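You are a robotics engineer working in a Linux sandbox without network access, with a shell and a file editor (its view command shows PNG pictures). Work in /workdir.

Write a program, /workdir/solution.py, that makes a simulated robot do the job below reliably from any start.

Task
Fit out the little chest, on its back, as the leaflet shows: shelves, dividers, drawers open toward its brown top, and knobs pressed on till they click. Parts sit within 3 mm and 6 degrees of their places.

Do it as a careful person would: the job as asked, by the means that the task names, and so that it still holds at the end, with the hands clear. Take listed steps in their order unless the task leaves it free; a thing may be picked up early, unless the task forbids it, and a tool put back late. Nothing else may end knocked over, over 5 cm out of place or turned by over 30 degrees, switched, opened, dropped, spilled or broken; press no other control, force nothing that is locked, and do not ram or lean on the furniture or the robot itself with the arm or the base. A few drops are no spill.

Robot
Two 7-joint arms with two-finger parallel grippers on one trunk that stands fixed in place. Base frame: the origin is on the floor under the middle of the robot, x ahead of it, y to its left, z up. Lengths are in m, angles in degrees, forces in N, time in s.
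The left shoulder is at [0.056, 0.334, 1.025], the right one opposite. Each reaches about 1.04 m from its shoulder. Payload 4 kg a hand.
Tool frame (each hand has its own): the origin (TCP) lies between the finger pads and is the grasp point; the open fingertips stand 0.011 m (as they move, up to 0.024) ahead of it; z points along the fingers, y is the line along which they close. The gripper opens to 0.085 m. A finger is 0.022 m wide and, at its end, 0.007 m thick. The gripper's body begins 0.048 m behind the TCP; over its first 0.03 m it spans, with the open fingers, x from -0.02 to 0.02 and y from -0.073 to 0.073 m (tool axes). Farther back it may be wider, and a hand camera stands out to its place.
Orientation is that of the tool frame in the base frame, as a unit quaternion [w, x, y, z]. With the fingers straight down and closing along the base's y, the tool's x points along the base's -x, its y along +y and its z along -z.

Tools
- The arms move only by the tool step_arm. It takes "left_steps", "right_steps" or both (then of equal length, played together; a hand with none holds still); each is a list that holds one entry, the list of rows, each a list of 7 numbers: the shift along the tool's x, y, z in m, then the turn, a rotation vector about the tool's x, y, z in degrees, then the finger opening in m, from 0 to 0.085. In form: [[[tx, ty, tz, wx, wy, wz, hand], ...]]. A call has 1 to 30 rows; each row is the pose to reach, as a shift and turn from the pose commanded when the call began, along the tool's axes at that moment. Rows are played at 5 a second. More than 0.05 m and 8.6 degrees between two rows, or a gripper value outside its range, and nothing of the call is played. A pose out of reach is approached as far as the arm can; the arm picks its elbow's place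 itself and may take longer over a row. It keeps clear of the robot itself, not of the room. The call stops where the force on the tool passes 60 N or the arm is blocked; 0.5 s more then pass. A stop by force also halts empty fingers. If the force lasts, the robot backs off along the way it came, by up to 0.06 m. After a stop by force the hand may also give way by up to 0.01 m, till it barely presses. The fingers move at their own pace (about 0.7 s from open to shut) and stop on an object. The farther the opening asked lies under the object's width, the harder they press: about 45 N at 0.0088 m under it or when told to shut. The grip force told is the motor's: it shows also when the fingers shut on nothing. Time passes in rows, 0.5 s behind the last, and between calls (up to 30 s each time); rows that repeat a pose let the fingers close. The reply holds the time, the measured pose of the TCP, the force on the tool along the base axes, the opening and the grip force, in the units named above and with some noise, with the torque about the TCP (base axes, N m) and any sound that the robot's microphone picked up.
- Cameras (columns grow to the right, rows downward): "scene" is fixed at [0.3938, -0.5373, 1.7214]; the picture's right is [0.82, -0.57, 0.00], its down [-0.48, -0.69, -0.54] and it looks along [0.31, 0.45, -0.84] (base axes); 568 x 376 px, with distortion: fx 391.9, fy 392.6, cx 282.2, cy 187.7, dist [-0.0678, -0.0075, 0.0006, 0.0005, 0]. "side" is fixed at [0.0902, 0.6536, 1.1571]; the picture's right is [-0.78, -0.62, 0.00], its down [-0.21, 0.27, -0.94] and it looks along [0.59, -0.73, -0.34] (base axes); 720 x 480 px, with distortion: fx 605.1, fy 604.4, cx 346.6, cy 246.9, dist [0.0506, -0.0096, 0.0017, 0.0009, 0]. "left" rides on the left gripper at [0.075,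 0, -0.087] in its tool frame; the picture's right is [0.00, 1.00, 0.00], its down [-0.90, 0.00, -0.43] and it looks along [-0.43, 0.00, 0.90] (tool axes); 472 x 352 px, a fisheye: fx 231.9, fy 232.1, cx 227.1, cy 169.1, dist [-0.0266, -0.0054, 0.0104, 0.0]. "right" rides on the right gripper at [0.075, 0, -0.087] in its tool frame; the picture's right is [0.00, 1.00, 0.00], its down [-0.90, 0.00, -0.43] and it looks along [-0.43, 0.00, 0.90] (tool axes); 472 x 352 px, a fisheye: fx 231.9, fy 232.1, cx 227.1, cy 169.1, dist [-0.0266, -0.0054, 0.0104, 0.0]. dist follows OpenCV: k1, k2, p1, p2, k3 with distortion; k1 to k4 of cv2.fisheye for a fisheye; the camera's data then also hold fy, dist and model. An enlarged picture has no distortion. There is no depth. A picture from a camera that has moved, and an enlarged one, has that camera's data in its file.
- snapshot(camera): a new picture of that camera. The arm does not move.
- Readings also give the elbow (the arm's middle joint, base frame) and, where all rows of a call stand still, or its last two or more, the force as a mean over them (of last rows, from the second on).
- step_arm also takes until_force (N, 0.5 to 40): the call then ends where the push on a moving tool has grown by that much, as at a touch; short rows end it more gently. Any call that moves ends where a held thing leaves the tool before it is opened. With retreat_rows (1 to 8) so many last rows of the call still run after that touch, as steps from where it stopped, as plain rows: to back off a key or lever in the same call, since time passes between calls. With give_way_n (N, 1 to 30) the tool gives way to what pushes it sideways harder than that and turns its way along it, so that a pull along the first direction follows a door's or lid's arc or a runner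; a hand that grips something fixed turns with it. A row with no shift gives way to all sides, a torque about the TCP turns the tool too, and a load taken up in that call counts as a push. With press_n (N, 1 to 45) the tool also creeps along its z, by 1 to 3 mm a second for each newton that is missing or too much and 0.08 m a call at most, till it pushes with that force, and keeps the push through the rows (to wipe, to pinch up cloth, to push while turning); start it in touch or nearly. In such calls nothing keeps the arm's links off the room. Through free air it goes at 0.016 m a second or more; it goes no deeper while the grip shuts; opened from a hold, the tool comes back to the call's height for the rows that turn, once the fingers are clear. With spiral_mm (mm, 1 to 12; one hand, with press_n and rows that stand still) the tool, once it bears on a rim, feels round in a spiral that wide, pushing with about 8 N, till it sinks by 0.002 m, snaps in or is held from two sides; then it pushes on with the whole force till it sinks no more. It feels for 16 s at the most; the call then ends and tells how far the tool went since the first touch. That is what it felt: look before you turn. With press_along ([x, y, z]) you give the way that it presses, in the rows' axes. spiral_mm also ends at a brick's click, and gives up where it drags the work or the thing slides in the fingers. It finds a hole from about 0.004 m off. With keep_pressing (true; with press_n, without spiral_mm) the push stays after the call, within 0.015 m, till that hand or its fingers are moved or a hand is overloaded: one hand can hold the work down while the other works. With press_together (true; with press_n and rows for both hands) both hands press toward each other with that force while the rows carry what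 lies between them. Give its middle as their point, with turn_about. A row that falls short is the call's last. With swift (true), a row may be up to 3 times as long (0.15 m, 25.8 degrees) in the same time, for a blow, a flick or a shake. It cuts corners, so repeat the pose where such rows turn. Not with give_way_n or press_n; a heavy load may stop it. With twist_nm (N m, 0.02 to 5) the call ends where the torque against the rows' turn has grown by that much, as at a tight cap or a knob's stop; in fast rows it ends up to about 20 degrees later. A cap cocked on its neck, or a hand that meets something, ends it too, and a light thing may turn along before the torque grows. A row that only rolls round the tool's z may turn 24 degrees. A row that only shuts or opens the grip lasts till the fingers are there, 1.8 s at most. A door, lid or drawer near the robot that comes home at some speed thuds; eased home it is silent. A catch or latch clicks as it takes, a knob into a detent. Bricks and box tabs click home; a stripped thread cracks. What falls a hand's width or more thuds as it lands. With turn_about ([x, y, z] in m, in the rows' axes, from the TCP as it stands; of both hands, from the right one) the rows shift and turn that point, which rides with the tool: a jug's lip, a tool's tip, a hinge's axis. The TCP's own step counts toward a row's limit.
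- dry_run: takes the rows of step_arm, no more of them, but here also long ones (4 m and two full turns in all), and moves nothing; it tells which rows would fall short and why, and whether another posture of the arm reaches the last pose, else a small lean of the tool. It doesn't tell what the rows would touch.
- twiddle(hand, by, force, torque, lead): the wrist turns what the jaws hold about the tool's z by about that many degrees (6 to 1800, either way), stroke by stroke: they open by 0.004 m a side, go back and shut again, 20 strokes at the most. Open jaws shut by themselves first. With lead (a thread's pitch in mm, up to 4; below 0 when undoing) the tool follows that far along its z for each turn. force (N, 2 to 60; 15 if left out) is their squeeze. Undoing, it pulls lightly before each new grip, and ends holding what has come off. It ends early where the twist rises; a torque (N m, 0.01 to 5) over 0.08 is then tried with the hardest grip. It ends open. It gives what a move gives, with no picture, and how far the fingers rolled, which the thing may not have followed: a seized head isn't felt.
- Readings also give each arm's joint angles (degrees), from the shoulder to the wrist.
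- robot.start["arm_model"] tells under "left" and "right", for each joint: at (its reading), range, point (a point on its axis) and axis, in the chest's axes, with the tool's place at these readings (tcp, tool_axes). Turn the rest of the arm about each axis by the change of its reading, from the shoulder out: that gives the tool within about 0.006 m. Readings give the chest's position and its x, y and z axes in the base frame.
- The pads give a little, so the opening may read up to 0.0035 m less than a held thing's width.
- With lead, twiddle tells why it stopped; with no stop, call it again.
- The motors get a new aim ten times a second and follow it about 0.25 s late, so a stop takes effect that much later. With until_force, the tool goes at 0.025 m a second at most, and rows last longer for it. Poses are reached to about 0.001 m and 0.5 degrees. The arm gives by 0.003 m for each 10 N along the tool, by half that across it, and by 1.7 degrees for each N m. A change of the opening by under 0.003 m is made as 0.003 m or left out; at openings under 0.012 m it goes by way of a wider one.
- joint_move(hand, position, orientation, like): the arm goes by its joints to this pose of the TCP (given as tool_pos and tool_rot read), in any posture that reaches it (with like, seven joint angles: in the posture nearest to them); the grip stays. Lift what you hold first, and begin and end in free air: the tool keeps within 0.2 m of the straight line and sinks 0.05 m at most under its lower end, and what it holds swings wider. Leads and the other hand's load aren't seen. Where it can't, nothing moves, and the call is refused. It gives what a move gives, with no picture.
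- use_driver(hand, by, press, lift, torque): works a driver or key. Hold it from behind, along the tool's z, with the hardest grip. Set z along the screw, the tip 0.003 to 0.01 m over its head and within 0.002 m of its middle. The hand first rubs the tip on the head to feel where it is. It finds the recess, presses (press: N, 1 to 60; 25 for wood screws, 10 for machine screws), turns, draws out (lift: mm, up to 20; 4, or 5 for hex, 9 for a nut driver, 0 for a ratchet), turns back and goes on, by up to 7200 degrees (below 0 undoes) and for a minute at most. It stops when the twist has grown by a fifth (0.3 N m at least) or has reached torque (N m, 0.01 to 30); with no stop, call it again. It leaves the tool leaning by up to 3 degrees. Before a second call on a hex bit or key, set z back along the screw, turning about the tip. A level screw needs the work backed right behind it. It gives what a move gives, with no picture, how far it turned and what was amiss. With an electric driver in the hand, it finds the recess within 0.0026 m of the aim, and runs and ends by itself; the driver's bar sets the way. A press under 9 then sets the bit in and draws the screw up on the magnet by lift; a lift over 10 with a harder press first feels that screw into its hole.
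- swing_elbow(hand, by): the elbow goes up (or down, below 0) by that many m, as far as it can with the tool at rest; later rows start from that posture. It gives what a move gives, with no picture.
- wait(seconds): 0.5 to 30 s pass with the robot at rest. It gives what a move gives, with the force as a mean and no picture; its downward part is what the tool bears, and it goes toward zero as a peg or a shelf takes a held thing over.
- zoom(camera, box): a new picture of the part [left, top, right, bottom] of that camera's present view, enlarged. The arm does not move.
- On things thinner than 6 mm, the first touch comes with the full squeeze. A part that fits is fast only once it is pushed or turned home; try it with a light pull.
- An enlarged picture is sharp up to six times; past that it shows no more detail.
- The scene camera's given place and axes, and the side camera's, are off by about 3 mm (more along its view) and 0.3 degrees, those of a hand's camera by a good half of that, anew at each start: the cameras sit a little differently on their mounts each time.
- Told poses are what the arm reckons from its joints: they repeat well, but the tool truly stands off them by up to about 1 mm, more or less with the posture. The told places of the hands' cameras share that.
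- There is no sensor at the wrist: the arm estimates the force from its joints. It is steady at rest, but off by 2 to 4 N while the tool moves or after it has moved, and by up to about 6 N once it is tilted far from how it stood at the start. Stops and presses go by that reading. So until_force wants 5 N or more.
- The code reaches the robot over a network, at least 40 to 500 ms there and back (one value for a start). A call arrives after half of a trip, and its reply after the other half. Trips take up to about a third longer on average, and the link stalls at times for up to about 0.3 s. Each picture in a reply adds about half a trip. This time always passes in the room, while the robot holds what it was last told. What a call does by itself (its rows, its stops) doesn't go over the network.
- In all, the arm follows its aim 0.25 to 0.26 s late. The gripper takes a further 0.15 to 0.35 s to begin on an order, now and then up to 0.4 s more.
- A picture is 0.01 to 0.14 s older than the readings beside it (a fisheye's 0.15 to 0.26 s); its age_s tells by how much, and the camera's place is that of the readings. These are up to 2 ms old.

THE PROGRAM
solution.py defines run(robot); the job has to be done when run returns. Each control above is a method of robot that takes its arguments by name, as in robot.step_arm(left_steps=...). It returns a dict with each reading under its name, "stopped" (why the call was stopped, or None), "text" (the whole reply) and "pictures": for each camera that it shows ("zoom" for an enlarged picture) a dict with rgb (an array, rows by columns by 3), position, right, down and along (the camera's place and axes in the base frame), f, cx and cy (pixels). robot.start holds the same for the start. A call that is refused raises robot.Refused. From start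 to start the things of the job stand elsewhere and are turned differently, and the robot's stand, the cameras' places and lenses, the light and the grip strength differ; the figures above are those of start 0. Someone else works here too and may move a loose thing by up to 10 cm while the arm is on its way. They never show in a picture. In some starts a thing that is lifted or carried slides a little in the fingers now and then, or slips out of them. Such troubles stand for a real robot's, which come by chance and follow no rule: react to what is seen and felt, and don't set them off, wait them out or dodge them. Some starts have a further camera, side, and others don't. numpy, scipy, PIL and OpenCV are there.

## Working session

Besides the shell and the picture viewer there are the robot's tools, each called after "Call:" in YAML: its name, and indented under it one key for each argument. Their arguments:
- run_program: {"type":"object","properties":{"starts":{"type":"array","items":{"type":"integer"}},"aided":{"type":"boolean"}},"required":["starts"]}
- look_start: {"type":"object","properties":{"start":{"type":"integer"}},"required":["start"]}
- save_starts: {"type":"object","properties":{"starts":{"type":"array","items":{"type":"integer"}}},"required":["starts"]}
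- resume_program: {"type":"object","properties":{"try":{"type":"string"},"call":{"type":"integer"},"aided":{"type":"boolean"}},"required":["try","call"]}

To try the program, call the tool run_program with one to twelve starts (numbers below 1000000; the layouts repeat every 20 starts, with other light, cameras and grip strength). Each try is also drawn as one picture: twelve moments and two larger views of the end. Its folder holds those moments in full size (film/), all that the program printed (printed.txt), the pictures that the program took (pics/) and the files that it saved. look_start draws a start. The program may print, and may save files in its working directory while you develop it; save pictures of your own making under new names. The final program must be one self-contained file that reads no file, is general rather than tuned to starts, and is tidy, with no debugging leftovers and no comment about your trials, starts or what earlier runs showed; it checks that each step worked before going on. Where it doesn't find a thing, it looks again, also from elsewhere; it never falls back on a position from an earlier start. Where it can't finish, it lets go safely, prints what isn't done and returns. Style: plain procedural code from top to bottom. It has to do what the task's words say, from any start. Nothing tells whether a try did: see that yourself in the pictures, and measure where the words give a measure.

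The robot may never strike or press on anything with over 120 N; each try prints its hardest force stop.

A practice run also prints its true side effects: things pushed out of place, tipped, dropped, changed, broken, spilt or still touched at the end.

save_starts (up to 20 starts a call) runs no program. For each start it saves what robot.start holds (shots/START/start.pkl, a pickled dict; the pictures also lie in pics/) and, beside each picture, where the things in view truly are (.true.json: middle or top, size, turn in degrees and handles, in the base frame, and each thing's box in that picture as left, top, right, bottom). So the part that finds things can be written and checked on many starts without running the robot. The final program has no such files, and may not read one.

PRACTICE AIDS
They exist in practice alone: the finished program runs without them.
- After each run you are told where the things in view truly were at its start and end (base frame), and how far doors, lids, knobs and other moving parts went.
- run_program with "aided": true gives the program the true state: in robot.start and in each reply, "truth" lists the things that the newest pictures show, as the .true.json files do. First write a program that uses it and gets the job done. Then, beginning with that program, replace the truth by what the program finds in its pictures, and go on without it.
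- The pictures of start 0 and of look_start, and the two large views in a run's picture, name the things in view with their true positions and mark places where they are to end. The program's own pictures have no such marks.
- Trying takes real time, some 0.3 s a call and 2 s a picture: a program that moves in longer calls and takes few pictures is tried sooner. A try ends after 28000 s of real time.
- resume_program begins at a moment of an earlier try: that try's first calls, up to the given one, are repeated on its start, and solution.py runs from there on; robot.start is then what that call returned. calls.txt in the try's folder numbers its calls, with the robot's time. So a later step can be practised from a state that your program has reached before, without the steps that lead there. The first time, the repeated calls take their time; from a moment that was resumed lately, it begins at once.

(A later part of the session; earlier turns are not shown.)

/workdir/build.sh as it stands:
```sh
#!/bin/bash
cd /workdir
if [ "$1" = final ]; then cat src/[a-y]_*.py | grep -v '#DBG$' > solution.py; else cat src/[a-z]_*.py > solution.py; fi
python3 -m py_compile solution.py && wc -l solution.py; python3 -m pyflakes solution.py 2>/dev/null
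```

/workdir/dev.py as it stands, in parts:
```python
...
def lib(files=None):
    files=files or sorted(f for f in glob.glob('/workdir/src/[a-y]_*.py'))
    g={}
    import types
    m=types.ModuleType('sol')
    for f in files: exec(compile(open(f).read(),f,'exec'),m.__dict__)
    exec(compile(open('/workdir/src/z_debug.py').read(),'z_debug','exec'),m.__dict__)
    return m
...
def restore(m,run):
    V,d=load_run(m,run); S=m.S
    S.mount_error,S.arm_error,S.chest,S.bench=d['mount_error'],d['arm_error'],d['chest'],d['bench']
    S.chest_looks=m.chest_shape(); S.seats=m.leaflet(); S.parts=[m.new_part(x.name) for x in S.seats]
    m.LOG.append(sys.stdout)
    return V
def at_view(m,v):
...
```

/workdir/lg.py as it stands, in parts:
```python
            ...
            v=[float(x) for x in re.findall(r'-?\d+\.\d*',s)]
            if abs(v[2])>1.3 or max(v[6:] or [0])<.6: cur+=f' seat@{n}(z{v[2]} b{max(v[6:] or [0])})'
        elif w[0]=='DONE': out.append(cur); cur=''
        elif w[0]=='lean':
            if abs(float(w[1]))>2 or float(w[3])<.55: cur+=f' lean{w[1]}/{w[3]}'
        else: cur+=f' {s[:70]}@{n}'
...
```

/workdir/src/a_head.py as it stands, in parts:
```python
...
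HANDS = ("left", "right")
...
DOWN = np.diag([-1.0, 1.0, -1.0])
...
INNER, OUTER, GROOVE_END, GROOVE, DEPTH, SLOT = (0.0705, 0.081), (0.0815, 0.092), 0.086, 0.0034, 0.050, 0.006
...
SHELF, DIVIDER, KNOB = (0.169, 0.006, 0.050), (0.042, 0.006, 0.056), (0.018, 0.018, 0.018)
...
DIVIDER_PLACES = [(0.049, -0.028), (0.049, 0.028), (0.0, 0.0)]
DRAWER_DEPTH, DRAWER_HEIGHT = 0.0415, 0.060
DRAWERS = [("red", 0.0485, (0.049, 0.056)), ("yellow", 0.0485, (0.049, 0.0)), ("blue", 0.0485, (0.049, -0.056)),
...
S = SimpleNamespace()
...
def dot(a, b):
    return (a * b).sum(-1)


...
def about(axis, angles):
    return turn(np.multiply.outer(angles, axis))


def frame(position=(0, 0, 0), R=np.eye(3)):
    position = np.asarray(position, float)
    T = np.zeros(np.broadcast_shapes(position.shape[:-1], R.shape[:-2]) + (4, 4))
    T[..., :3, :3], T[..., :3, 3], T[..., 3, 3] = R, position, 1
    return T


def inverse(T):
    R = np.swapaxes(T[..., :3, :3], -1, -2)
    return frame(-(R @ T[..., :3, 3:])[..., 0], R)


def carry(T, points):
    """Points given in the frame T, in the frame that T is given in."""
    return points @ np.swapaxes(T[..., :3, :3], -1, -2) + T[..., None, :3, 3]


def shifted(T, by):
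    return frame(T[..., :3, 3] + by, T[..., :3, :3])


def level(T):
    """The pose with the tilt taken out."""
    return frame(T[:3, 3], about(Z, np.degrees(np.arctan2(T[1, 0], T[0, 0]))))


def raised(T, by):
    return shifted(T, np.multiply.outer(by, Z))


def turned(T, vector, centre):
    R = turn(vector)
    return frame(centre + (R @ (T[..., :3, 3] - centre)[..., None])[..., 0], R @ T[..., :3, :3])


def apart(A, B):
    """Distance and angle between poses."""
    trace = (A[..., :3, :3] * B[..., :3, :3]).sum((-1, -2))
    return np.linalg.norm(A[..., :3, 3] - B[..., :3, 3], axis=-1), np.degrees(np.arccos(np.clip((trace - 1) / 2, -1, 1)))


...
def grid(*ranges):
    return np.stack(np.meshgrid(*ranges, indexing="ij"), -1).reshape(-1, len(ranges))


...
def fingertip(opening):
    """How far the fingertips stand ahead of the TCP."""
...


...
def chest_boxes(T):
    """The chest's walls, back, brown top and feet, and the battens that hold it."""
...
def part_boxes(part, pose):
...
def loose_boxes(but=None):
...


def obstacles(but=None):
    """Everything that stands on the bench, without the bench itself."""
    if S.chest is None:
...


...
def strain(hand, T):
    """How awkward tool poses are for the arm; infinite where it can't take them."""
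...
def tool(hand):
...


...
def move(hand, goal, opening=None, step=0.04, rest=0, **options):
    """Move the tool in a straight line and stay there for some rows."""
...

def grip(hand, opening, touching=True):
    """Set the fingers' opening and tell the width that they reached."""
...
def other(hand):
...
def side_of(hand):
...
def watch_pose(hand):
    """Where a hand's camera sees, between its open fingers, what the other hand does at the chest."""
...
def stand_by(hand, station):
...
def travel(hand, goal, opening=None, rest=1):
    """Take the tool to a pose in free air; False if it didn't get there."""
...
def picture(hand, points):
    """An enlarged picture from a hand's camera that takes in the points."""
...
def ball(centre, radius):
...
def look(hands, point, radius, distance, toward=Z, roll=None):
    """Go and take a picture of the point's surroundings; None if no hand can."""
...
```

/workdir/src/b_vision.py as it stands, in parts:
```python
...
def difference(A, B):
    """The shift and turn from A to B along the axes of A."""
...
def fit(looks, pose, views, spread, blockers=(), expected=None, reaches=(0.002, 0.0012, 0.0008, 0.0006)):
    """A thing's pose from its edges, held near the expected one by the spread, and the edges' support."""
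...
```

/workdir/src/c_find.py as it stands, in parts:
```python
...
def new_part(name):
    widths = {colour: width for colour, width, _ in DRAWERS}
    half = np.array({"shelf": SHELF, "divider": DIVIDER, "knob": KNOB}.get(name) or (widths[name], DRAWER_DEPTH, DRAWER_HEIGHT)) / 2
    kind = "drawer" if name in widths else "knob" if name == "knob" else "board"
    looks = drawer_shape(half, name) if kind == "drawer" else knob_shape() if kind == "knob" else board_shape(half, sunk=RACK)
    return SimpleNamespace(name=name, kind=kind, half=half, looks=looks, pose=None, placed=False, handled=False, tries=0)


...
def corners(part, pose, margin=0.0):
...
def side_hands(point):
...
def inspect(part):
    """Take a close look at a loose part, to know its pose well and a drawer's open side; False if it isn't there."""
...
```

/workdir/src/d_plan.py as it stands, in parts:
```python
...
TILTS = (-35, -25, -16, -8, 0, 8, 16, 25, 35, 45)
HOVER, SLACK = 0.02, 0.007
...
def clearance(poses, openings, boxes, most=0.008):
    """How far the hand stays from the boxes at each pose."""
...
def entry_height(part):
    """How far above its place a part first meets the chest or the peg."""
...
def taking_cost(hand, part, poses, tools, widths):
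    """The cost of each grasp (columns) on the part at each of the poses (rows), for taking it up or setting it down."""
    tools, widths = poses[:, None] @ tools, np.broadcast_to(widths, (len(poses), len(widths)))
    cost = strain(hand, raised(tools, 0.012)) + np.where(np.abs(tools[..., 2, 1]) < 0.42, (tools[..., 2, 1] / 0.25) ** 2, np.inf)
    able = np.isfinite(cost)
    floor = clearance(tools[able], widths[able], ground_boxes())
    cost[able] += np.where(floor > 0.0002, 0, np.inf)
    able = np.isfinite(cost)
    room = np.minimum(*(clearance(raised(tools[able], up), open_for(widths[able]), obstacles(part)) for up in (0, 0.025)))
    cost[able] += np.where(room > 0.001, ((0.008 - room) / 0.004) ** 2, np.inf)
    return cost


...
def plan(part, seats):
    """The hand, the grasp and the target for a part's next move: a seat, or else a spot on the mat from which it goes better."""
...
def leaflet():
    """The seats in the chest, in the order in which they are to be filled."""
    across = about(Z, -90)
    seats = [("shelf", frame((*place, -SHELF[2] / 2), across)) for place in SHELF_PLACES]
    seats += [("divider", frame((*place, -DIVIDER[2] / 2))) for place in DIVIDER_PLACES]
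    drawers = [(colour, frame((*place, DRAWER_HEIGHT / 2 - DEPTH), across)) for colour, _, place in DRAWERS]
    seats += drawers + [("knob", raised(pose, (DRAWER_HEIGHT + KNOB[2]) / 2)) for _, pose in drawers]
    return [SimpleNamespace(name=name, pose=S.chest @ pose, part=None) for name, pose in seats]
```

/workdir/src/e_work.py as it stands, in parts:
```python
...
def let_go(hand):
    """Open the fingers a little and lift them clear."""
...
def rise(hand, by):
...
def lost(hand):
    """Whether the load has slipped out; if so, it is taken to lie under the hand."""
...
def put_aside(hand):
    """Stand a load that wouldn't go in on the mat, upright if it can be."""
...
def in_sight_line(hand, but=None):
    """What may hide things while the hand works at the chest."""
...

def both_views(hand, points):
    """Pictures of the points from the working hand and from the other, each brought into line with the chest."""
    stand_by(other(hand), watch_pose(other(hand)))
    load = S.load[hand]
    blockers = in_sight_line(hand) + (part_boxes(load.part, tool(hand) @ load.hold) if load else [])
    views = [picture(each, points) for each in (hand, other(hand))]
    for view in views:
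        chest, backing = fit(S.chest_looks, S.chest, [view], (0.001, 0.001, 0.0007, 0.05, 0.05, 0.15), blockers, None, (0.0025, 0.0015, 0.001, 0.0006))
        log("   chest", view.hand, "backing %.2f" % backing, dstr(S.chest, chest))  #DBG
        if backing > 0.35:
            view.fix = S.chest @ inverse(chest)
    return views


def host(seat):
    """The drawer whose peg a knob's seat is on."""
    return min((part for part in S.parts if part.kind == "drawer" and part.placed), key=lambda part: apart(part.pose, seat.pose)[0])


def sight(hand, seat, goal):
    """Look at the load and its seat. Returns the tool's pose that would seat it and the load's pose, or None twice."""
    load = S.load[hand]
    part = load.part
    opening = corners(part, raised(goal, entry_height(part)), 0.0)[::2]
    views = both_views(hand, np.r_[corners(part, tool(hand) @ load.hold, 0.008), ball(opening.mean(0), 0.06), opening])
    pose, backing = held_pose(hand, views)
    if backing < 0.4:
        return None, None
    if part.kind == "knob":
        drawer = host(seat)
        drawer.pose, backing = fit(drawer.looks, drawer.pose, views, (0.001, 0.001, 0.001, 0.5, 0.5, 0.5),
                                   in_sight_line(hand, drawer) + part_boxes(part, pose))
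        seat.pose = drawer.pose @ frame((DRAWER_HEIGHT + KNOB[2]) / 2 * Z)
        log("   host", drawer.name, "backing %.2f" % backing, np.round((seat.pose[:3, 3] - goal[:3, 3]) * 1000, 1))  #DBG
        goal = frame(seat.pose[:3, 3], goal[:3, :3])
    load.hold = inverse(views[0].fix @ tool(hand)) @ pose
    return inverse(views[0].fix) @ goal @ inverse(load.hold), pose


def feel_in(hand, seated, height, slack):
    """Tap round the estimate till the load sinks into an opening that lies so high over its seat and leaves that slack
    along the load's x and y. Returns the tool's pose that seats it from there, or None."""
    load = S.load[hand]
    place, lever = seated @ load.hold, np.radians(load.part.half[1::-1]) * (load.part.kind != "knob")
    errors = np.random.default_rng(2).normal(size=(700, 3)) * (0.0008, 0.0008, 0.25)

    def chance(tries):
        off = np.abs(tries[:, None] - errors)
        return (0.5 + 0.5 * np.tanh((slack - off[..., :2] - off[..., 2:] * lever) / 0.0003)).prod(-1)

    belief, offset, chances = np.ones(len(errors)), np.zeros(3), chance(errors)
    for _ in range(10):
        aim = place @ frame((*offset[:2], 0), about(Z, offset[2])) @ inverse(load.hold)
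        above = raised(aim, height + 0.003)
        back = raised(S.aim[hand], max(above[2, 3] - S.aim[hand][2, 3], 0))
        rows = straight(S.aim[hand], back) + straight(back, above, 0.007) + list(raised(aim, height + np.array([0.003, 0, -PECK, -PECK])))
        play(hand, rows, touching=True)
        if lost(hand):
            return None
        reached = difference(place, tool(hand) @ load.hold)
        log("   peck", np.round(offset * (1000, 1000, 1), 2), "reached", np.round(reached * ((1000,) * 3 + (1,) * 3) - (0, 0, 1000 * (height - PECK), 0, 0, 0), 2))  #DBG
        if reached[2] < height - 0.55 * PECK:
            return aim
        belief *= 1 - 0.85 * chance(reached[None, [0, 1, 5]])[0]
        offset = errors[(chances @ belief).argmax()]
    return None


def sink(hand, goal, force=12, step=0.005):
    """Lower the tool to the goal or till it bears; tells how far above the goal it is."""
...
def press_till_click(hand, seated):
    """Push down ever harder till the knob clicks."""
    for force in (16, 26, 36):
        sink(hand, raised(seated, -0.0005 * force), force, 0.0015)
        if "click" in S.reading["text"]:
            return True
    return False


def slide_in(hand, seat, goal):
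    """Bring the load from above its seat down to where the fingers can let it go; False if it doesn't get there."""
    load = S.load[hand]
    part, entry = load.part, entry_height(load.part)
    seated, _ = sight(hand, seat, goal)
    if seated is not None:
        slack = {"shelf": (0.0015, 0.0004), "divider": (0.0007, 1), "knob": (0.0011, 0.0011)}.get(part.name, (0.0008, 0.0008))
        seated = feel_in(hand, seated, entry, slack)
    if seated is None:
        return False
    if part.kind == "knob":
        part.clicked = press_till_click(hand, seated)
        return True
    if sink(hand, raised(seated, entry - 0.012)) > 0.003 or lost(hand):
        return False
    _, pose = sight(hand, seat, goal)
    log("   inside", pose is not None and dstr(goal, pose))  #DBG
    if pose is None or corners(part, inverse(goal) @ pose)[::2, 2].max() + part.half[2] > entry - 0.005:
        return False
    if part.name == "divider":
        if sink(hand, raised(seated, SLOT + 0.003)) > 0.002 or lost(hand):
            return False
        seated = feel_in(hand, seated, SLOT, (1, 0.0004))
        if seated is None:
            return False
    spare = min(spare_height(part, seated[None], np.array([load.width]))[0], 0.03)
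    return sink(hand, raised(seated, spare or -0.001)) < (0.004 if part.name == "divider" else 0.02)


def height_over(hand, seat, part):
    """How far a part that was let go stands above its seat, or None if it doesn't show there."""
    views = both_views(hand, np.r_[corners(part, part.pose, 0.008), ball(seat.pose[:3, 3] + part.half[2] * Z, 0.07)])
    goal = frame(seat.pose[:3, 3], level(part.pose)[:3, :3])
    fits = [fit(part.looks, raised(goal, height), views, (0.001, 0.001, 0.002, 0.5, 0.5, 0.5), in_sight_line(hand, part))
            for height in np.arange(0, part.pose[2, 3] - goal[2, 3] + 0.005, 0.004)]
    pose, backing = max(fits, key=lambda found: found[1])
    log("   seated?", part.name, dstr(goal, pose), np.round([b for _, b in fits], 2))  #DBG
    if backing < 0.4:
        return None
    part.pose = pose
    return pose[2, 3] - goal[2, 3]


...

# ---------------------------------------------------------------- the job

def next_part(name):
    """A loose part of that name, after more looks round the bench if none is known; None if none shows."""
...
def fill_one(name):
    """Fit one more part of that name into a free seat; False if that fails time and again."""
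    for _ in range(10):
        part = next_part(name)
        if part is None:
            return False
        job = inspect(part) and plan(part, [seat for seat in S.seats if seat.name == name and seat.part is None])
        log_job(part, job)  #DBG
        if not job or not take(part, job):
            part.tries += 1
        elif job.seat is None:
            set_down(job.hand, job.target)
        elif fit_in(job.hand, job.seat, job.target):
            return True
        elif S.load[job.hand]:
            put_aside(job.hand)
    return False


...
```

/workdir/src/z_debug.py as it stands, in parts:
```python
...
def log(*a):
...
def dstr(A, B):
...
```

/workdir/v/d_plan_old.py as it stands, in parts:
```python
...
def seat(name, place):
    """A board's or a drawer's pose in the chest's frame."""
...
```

View /workdir/v/a.png

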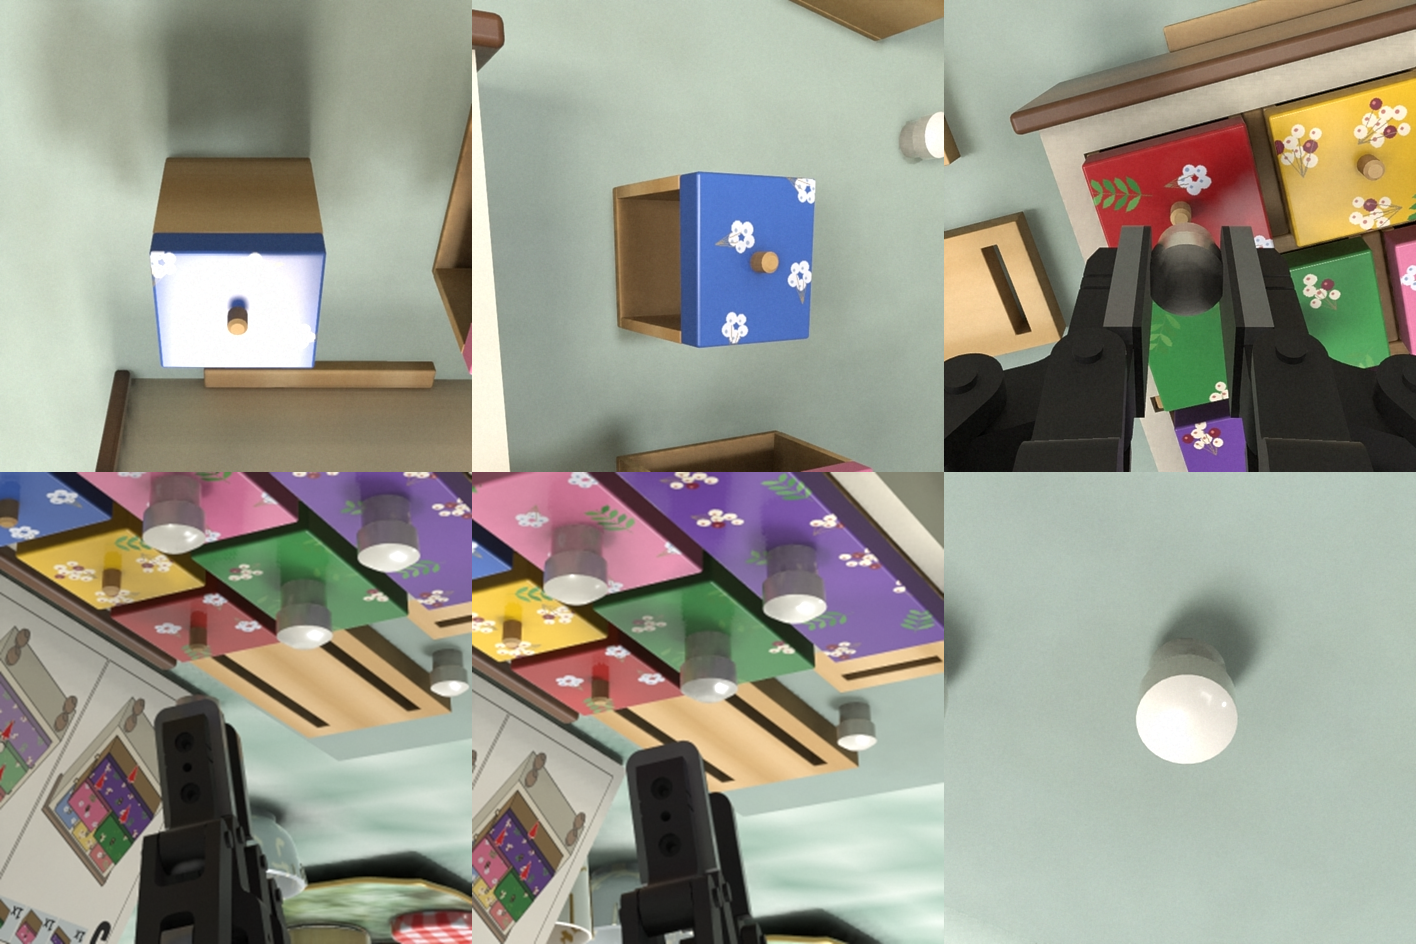

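```bash
cd /workdir && python3 - <<'E'
p='/workdir/src/e_work.py'; s=open(p).read()
old=s[s.index("def both_views(hand, points):"):s.index("def host(seat):")]
new='''def aligned(view, blockers):
    """The picture, with its camera's place corrected by the chest's edges."""
    spread = (0.001, 0.001, 0.0007, 0.05, 0.05, 0.15)
    chest, backing = fit(S.chest_looks, S.chest, [view], spread, blockers, reaches=(0.0025, 0.0015, 0.001, 0.0006))
    log("   chest", view.hand, "backing %.2f" % backing, dstr(S.chest, chest))  #DBG
    if backing > 0.35:
        view.fix = S.chest @ inverse(chest)
    return view


def both_views(hand, points):
    """Pictures of the points from the working hand and, with the whole chest, from the other."""
    stand_by(other(hand), watch_pose(other(hand)))
    load = S.load[hand]
    blockers = in_sight_line(hand) + (part_boxes(load.part, tool(hand) @ load.hold) if load else [])
    rim = carry(S.chest, grid((-OUTER[0], OUTER[0]), (-OUTER[1], OUTER[1]), [0]))
    return [aligned(picture(hand, points), blockers), aligned(picture(other(hand), np.r_[points, rim]), blockers)]


'''
s=s.replace(old,new)
s=s.replace('''        if "click" in S.reading["text"]:
''','''        if "snap" in S.reading["text"] or "click" in S.reading["text"]:
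''')
s=s.replace('''    _, pose = sight(hand, seat, goal)
''','''    centred, pose = sight(hand, seat, goal)
''')
s=s.replace('''        if seated is None:
            return False
    spare =''','''        if seated is None:
            return False
    if part.kind == "drawer":
        seated = shifted(centred, 0.0006 * S.chest[:3, 1])
    spare =''')
old=s[s.index("def height_over(hand, seat, part):"):s.index("# ---------------------------------------------------------------- the job")]
new='''def best_fit(part, poses, views, blockers):
    """The best of the fits that start from the poses, or None if the part shows at none."""
    fits = [fit(part.looks, pose, views, (0.001, 0.001, 0.002, 0.5, 0.5, 0.5), blockers) for pose in poses]
    pose, backing = max(fits, key=lambda found: found[1])
    log("   best", part.name, np.round([b for _, b in fits], 2))  #DBG
    return pose if backing > 0.45 else None


def leanings(pose):
    """The poses that a divider can take in its shallow slot."""
    return turned(pose, np.multiply.outer(np.arange(-8, 9, 2), pose[:3, 0]), pose[:3, 3] - (DIVIDER[2] - SLOT) / 2 * Z)


def reach_in(part, poses, by):
    """Take shut fingers to just above the handiest of the poses, from which they are to push the part by a vector."""
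    room = np.minimum(*(clearance(T, np.zeros(len(T)), obstacles(part)) for T in (poses, shifted(poses, by))))
    cost = np.array([strain(hand, raised(poses, 0.02)) + 300 * (0.008 - room) + apart(poses, S.aim[hand])[0] for hand in HANDS])
    h, k = np.unravel_index(cost.argmin(), cost.shape)
    return (HANDS[h], poses[k]) if travel(HANDS[h], raised(poses[k], 0.02), 0) else (None, None)


def push_home(part, seat):
    """Press a part down onto its seat with shut fingers."""
    spot = carry(part.pose, np.array([(0.016 * (part.kind == "drawer"), 0, part.half[2])]))[0]
    angles = grid(np.arange(0, 360, 15), TILTS[:-1])
    R = about(Z, angles[:, 0]) @ DOWN @ about(Y, angles[:, 1])
    lowest = R[:, :, 2] * fingertip(0) - R[:, :, 0] * 0.011 * np.sign(np.round(R[:, 2, :1], 3))
    by = (seat.pose[2, 3] - part.pose[2, 3]) * Z
    hand, pose = reach_in(part, frame(spot - lowest, R), by)
    if hand:
        move(hand, raised(pose, 0.006))
        if part.kind == "knob":
            part.clicked = press_till_click(hand, shifted(pose, by))
        else:
            sink(hand, shifted(pose, by - 0.006 * Z), 15, 0.003)
        rise(hand, 0.04)
        grip(hand, 0.04, False)
    return hand


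def straighten(seat):
    """See that the dividers beside a drawer's seat stand upright, and push back those that lean over it."""
    middle = seat.pose[:3, 3] + (DEPTH - DRAWER_HEIGHT / 2) * Z
    for place in S.seats:
        offset = difference(frame(middle, S.chest[:3, :3]), place.pose)
        if place.name != "divider" or abs(offset[0]) > 0.01 or abs(offset[1]) > 0.05:
            continue
        divider, push = place.part, np.sign(offset[1]) * S.chest[:3, 1]
        for _ in range(3):
            view = look(side_hands(middle), middle, 0.09, 0.22)
            blockers = chest_boxes(S.chest) + loose_boxes(divider)
            pose = view and best_fit(divider, leanings(place.pose), [aligned(view, blockers)], blockers)
            lean = 0.007 if pose is None else dot(place.pose[:3, 3] - pose[:3, 3], push) - divider.half[2] * dot(pose[:3, 2], push)
            log("lean", "%.1f" % (1000 * lean), "found", float(pose is not None))  #DBG
            if lean < 0.001:
                break
            R = about(push, np.array(TILTS[1:-2]))[:, None] @ S.chest[:3, :3] @ about(Z, np.array([-90, 90])) @ DOWN
            tip = place.pose[:3, 3] + (divider.half[2] - 0.008) * Z - 0.026 * push
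            hand, start = reach_in(divider, frame(tip - R[..., 2] * fingertip(0), R).reshape(-1, 4, 4), 0.013 * push)
            if hand:
                if sink(hand, start, 8) < 0.003:
                    move(hand, shifted(start, 0.013 * push), step=0.002, rest=1, touching=True, until_force=8)
                    move(hand, shifted(start, 0.007 * push), step=0.003)
                rise(hand, 0.04)


def see_home(hand, seat, part):
    """Check that a part that was let go sits in its seat, and press it down if it stands proud; False if it isn't there."""
    goal = frame(seat.pose[:3, 3], level(part.pose)[:3, :3])
    for _ in range(3):
        views = both_views(hand, np.r_[corners(part, part.pose, 0.008), ball(goal[:3, 3] + part.half[2] * Z, 0.07)])
        poses = raised(goal, np.arange(0, max(part.pose[2, 3] - goal[2, 3], 0) + 0.005, 0.004))
        pose = best_fit(part, np.r_[poses, leanings(goal)] if part.name == "divider" else poses, views, in_sight_line(hand, part))
        if pose is None:
            return False
        log("   seated?", part.name, dstr(goal, pose))  #DBG
        part.pose = pose
        if pose[2, 3] - goal[2, 3] < 0.002 and (part.kind != "knob" or part.clicked):
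            break
        hand = push_home(part, seat) or hand
    seat.part, part.placed = part, True
    return True


def fit_in(hand, seat, goal):
    """Put the load into its seat and see that it sits there; False if it doesn't."""
    part = S.load[hand].part
    for _ in range(2):
        hover = raised(goal @ inverse(S.load[hand].hold), entry_height(part) + HOVER)
        arrived = travel(hand, hover, rest=2)
        if lost(hand) or not arrived:
            return False
        if slide_in(hand, seat, goal):
            let_go(hand)
            return see_home(hand, seat, part)
        rise(hand, max(hover[2, 3] - S.aim[hand][2, 3], 0.005))
        if lost(hand):
            return False
    return False


'''
s=s.replace(old,new)
s=s.replace('''    for _ in range(10):
        part = next_part(name)
        if part is None:
            return False
        job = inspect(part) and plan(part, [seat for seat in S.seats if seat.name == name and seat.part is None])
''','''    seats, cleared = [seat for seat in S.seats if seat.name == name and seat.part is None], False
    for _ in range(8):
        part = next_part(name)
        if part is None:
            return False
        if part.kind == "drawer" and not cleared:
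            straighten(seats[0])
            cleared = True
        job = inspect(part) and plan(part, seats)
''')
s=s.replace('''        elif S.load[job.hand]:
            put_aside(job.hand)
''','''        else:
            cleared = False
            if S.load[job.hand]:
                put_aside(job.hand)
''')
s=s.replace("seat.pose = drawer.pose @ frame((DRAWER_HEIGHT + KNOB[2]) / 2 * Z)","seat.pose = drawer.pose @ frame(KNOB_SEAT * Z)")
open(p,'w').write(s)
p='/workdir/src/d_plan.py'; s=open(p).read()
s=s.replace("raised(pose, (DRAWER_HEIGHT + KNOB[2]) / 2)","raised(pose, KNOB_SEAT)").replace("frame((*place, DRAWER_HEIGHT / 2 - DEPTH), across)","frame((*place, DRAWER_SEAT), across)")
s=s.replace('''    able = np.isfinite(cost)
    floor =''','''    cost += 8 * np.maximum(side_of(hand) * (S.bench[1, 3] - tools[..., 1, 3]) - 0.1, 0)
    able = np.isfinite(cost)
    floor =''')
open(p,'w').write(s)
p='/workdir/src/a_head.py'; s=open(p).read()
s=s.replace("DRAWER_DEPTH, DRAWER_HEIGHT = 0.0415, 0.060","DRAWER_DEPTH, DRAWER_HEIGHT, DRAWER_SEAT, KNOB_SEAT = 0.0415, 0.060, -0.0194, 0.0393")
open(p,'w').write(s)
p='/workdir/src/c_find.py'; s=open(p).read()
s=s.replace("handled=False, tries=0)","handled=False, clicked=False, tries=0)")
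open(p,'w').write(s)
p='/workdir/src/e_work.py'; s=open(p).read()
s=s.replace("middle = seat.pose[:3, 3] + (DEPTH - DRAWER_HEIGHT / 2) * Z","middle = seat.pose[:3, 3] - DRAWER_SEAT * Z")
open(p,'w').write(s)
p='/workdir/lg.py'; s=open(p).read()
s=s.replace("            if e:\n","            if e and 'swing' not in s:\n")
s=s.replace("if abs(v[2])>1.3 or max(v[6:] or [0])<.6: cur+=f' seat@{n}(z{v[2]} b{max(v[6:] or [0])})'","if abs(v[2])>1.3 or max(map(abs,v[3:]))>2: cur+=f' seat@{n}'+s[s.index('('):]\n        elif w[0]=='best':\n            v=[float(x) for x in re.findall(r'\\d+\\.\\d*',s)]\n            if max(v)<.6: cur+=f' best@{n}:{max(v)}'")
s=s.replace("if abs(float(w[1]))>2 or float(w[3])<.55","if abs(float(w[1]))>.8 or float(w[3])<.55")
open(p,'w').write(s)
E
./build.sh; cat > v/lean.py <<'E'
import sys; sys.path.insert(0,'/workdir')
from dev import *
m=lib(); S=m.S; X,Y,Z=np.eye(3)
V=restore(m,'007_start6')
for i in (55,63,73,81):
    v=V[i]; at_view(m,v)
    for place in S.seats[2:5]:
        div=min(S.parts[2:5],key=lambda p:m.apart(p.pose,place.pose)[0])
        if i==81: S.parts[8].pose=S.seats[8].pose
        b=m.chest_boxes(S.chest)+m.loose_boxes(div)
        pose=m.best_fit(div,m.leanings(place.pose),[m.aligned(v,b)],b)
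        print(i,np.round(place.pose[:2,3],3),pose is not None and m.dstr(place.pose,pose))
E
python3 v/lean.py | grep -v chest
```

```text
1724 solution.py
[  0    0.0 c  1.6]    best divider [0.55 0.59 0.61 0.87 0.9  0.87 0.53 0.75 0.75]
55 [ 0.629 -0.028] (0.44 -0.26 -0.13 | 0.00 0.00 -0.03)
[  0    0.0 c  1.8]    best divider [0.   0.   0.18 0.79 0.79 0.77 0.53 0.53 0.51]
55 [0.629 0.028] (0.51 -0.95 0.17 | -1.78 0.02 -0.09)
[  0    0.0 c  1.9]    best divider [0.1 0.  0.  0.  0.  0.  0.  0.  0. ]
55 [0.58 0.  ] False
[  0    0.0 c  2.1]    best divider [0.69 0.72 0.81 0.88 0.88 0.83 0.41 0.54 0.53]
63 [ 0.629 -0.028] (0.18 0.24 -2.11 | 0.04 0.05 -0.04)
[  0    0.0 c  2.2]    best divider [0. 0. 0. 0. 0. 0. 0. 0. 0.]
63 [0.629 0.028] False
[  0    0.0 c  2.4]    best divider [0.49 0.51 0.54 0.82 0.83 0.8  0.52 0.58 0.57]
63 [0.58 0.  ] (0.38 0.35 -0.33 | -0.10 0.02 -0.01)
[  0    0.0 c  2.6]    best divider [0. 0. 0. 0. 0. 0. 0. 0. 0.]
73 [ 0.629 -0.028] False
[  0    0.0 c  2.7]    best divider [0. 0. 0. 0. 0. 0. 0. 0. 0.]
73 [0.629 0.028] False
[  0    0.0 c  2.9]    best divider [0.44 0.5  0.5  0.6  0.66 0.59 0.43 0.52 0.55]
73 [0.58 0.  ] (0.35 0.21 -0.09 | -0.03 0.00 -0.01)
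[  0    0.0 c  3.1]    best divider [0.   0.   0.28 0.47 0.46 0.28 0.33 0.13 0.  ]
81 [ 0.629 -0.028] (-0.87 0.54 0.64 | -1.96 -0.09 0.04)
[  0    0.0 c  3.2]    best divider [0.28 0.28 0.28 0.34 0.37 0.28 0.41 0.36 0.  ]
81 [0.629 0.028] False
[  0    0.0 c  3.3]    best divider [0.   0.   0.   0.   0.   0.   0.78 0.78 0.78]
81 [0.58 0.  ] (-0.00 -1.79 0.07 | 4.00 -0.02 -0.02)
```

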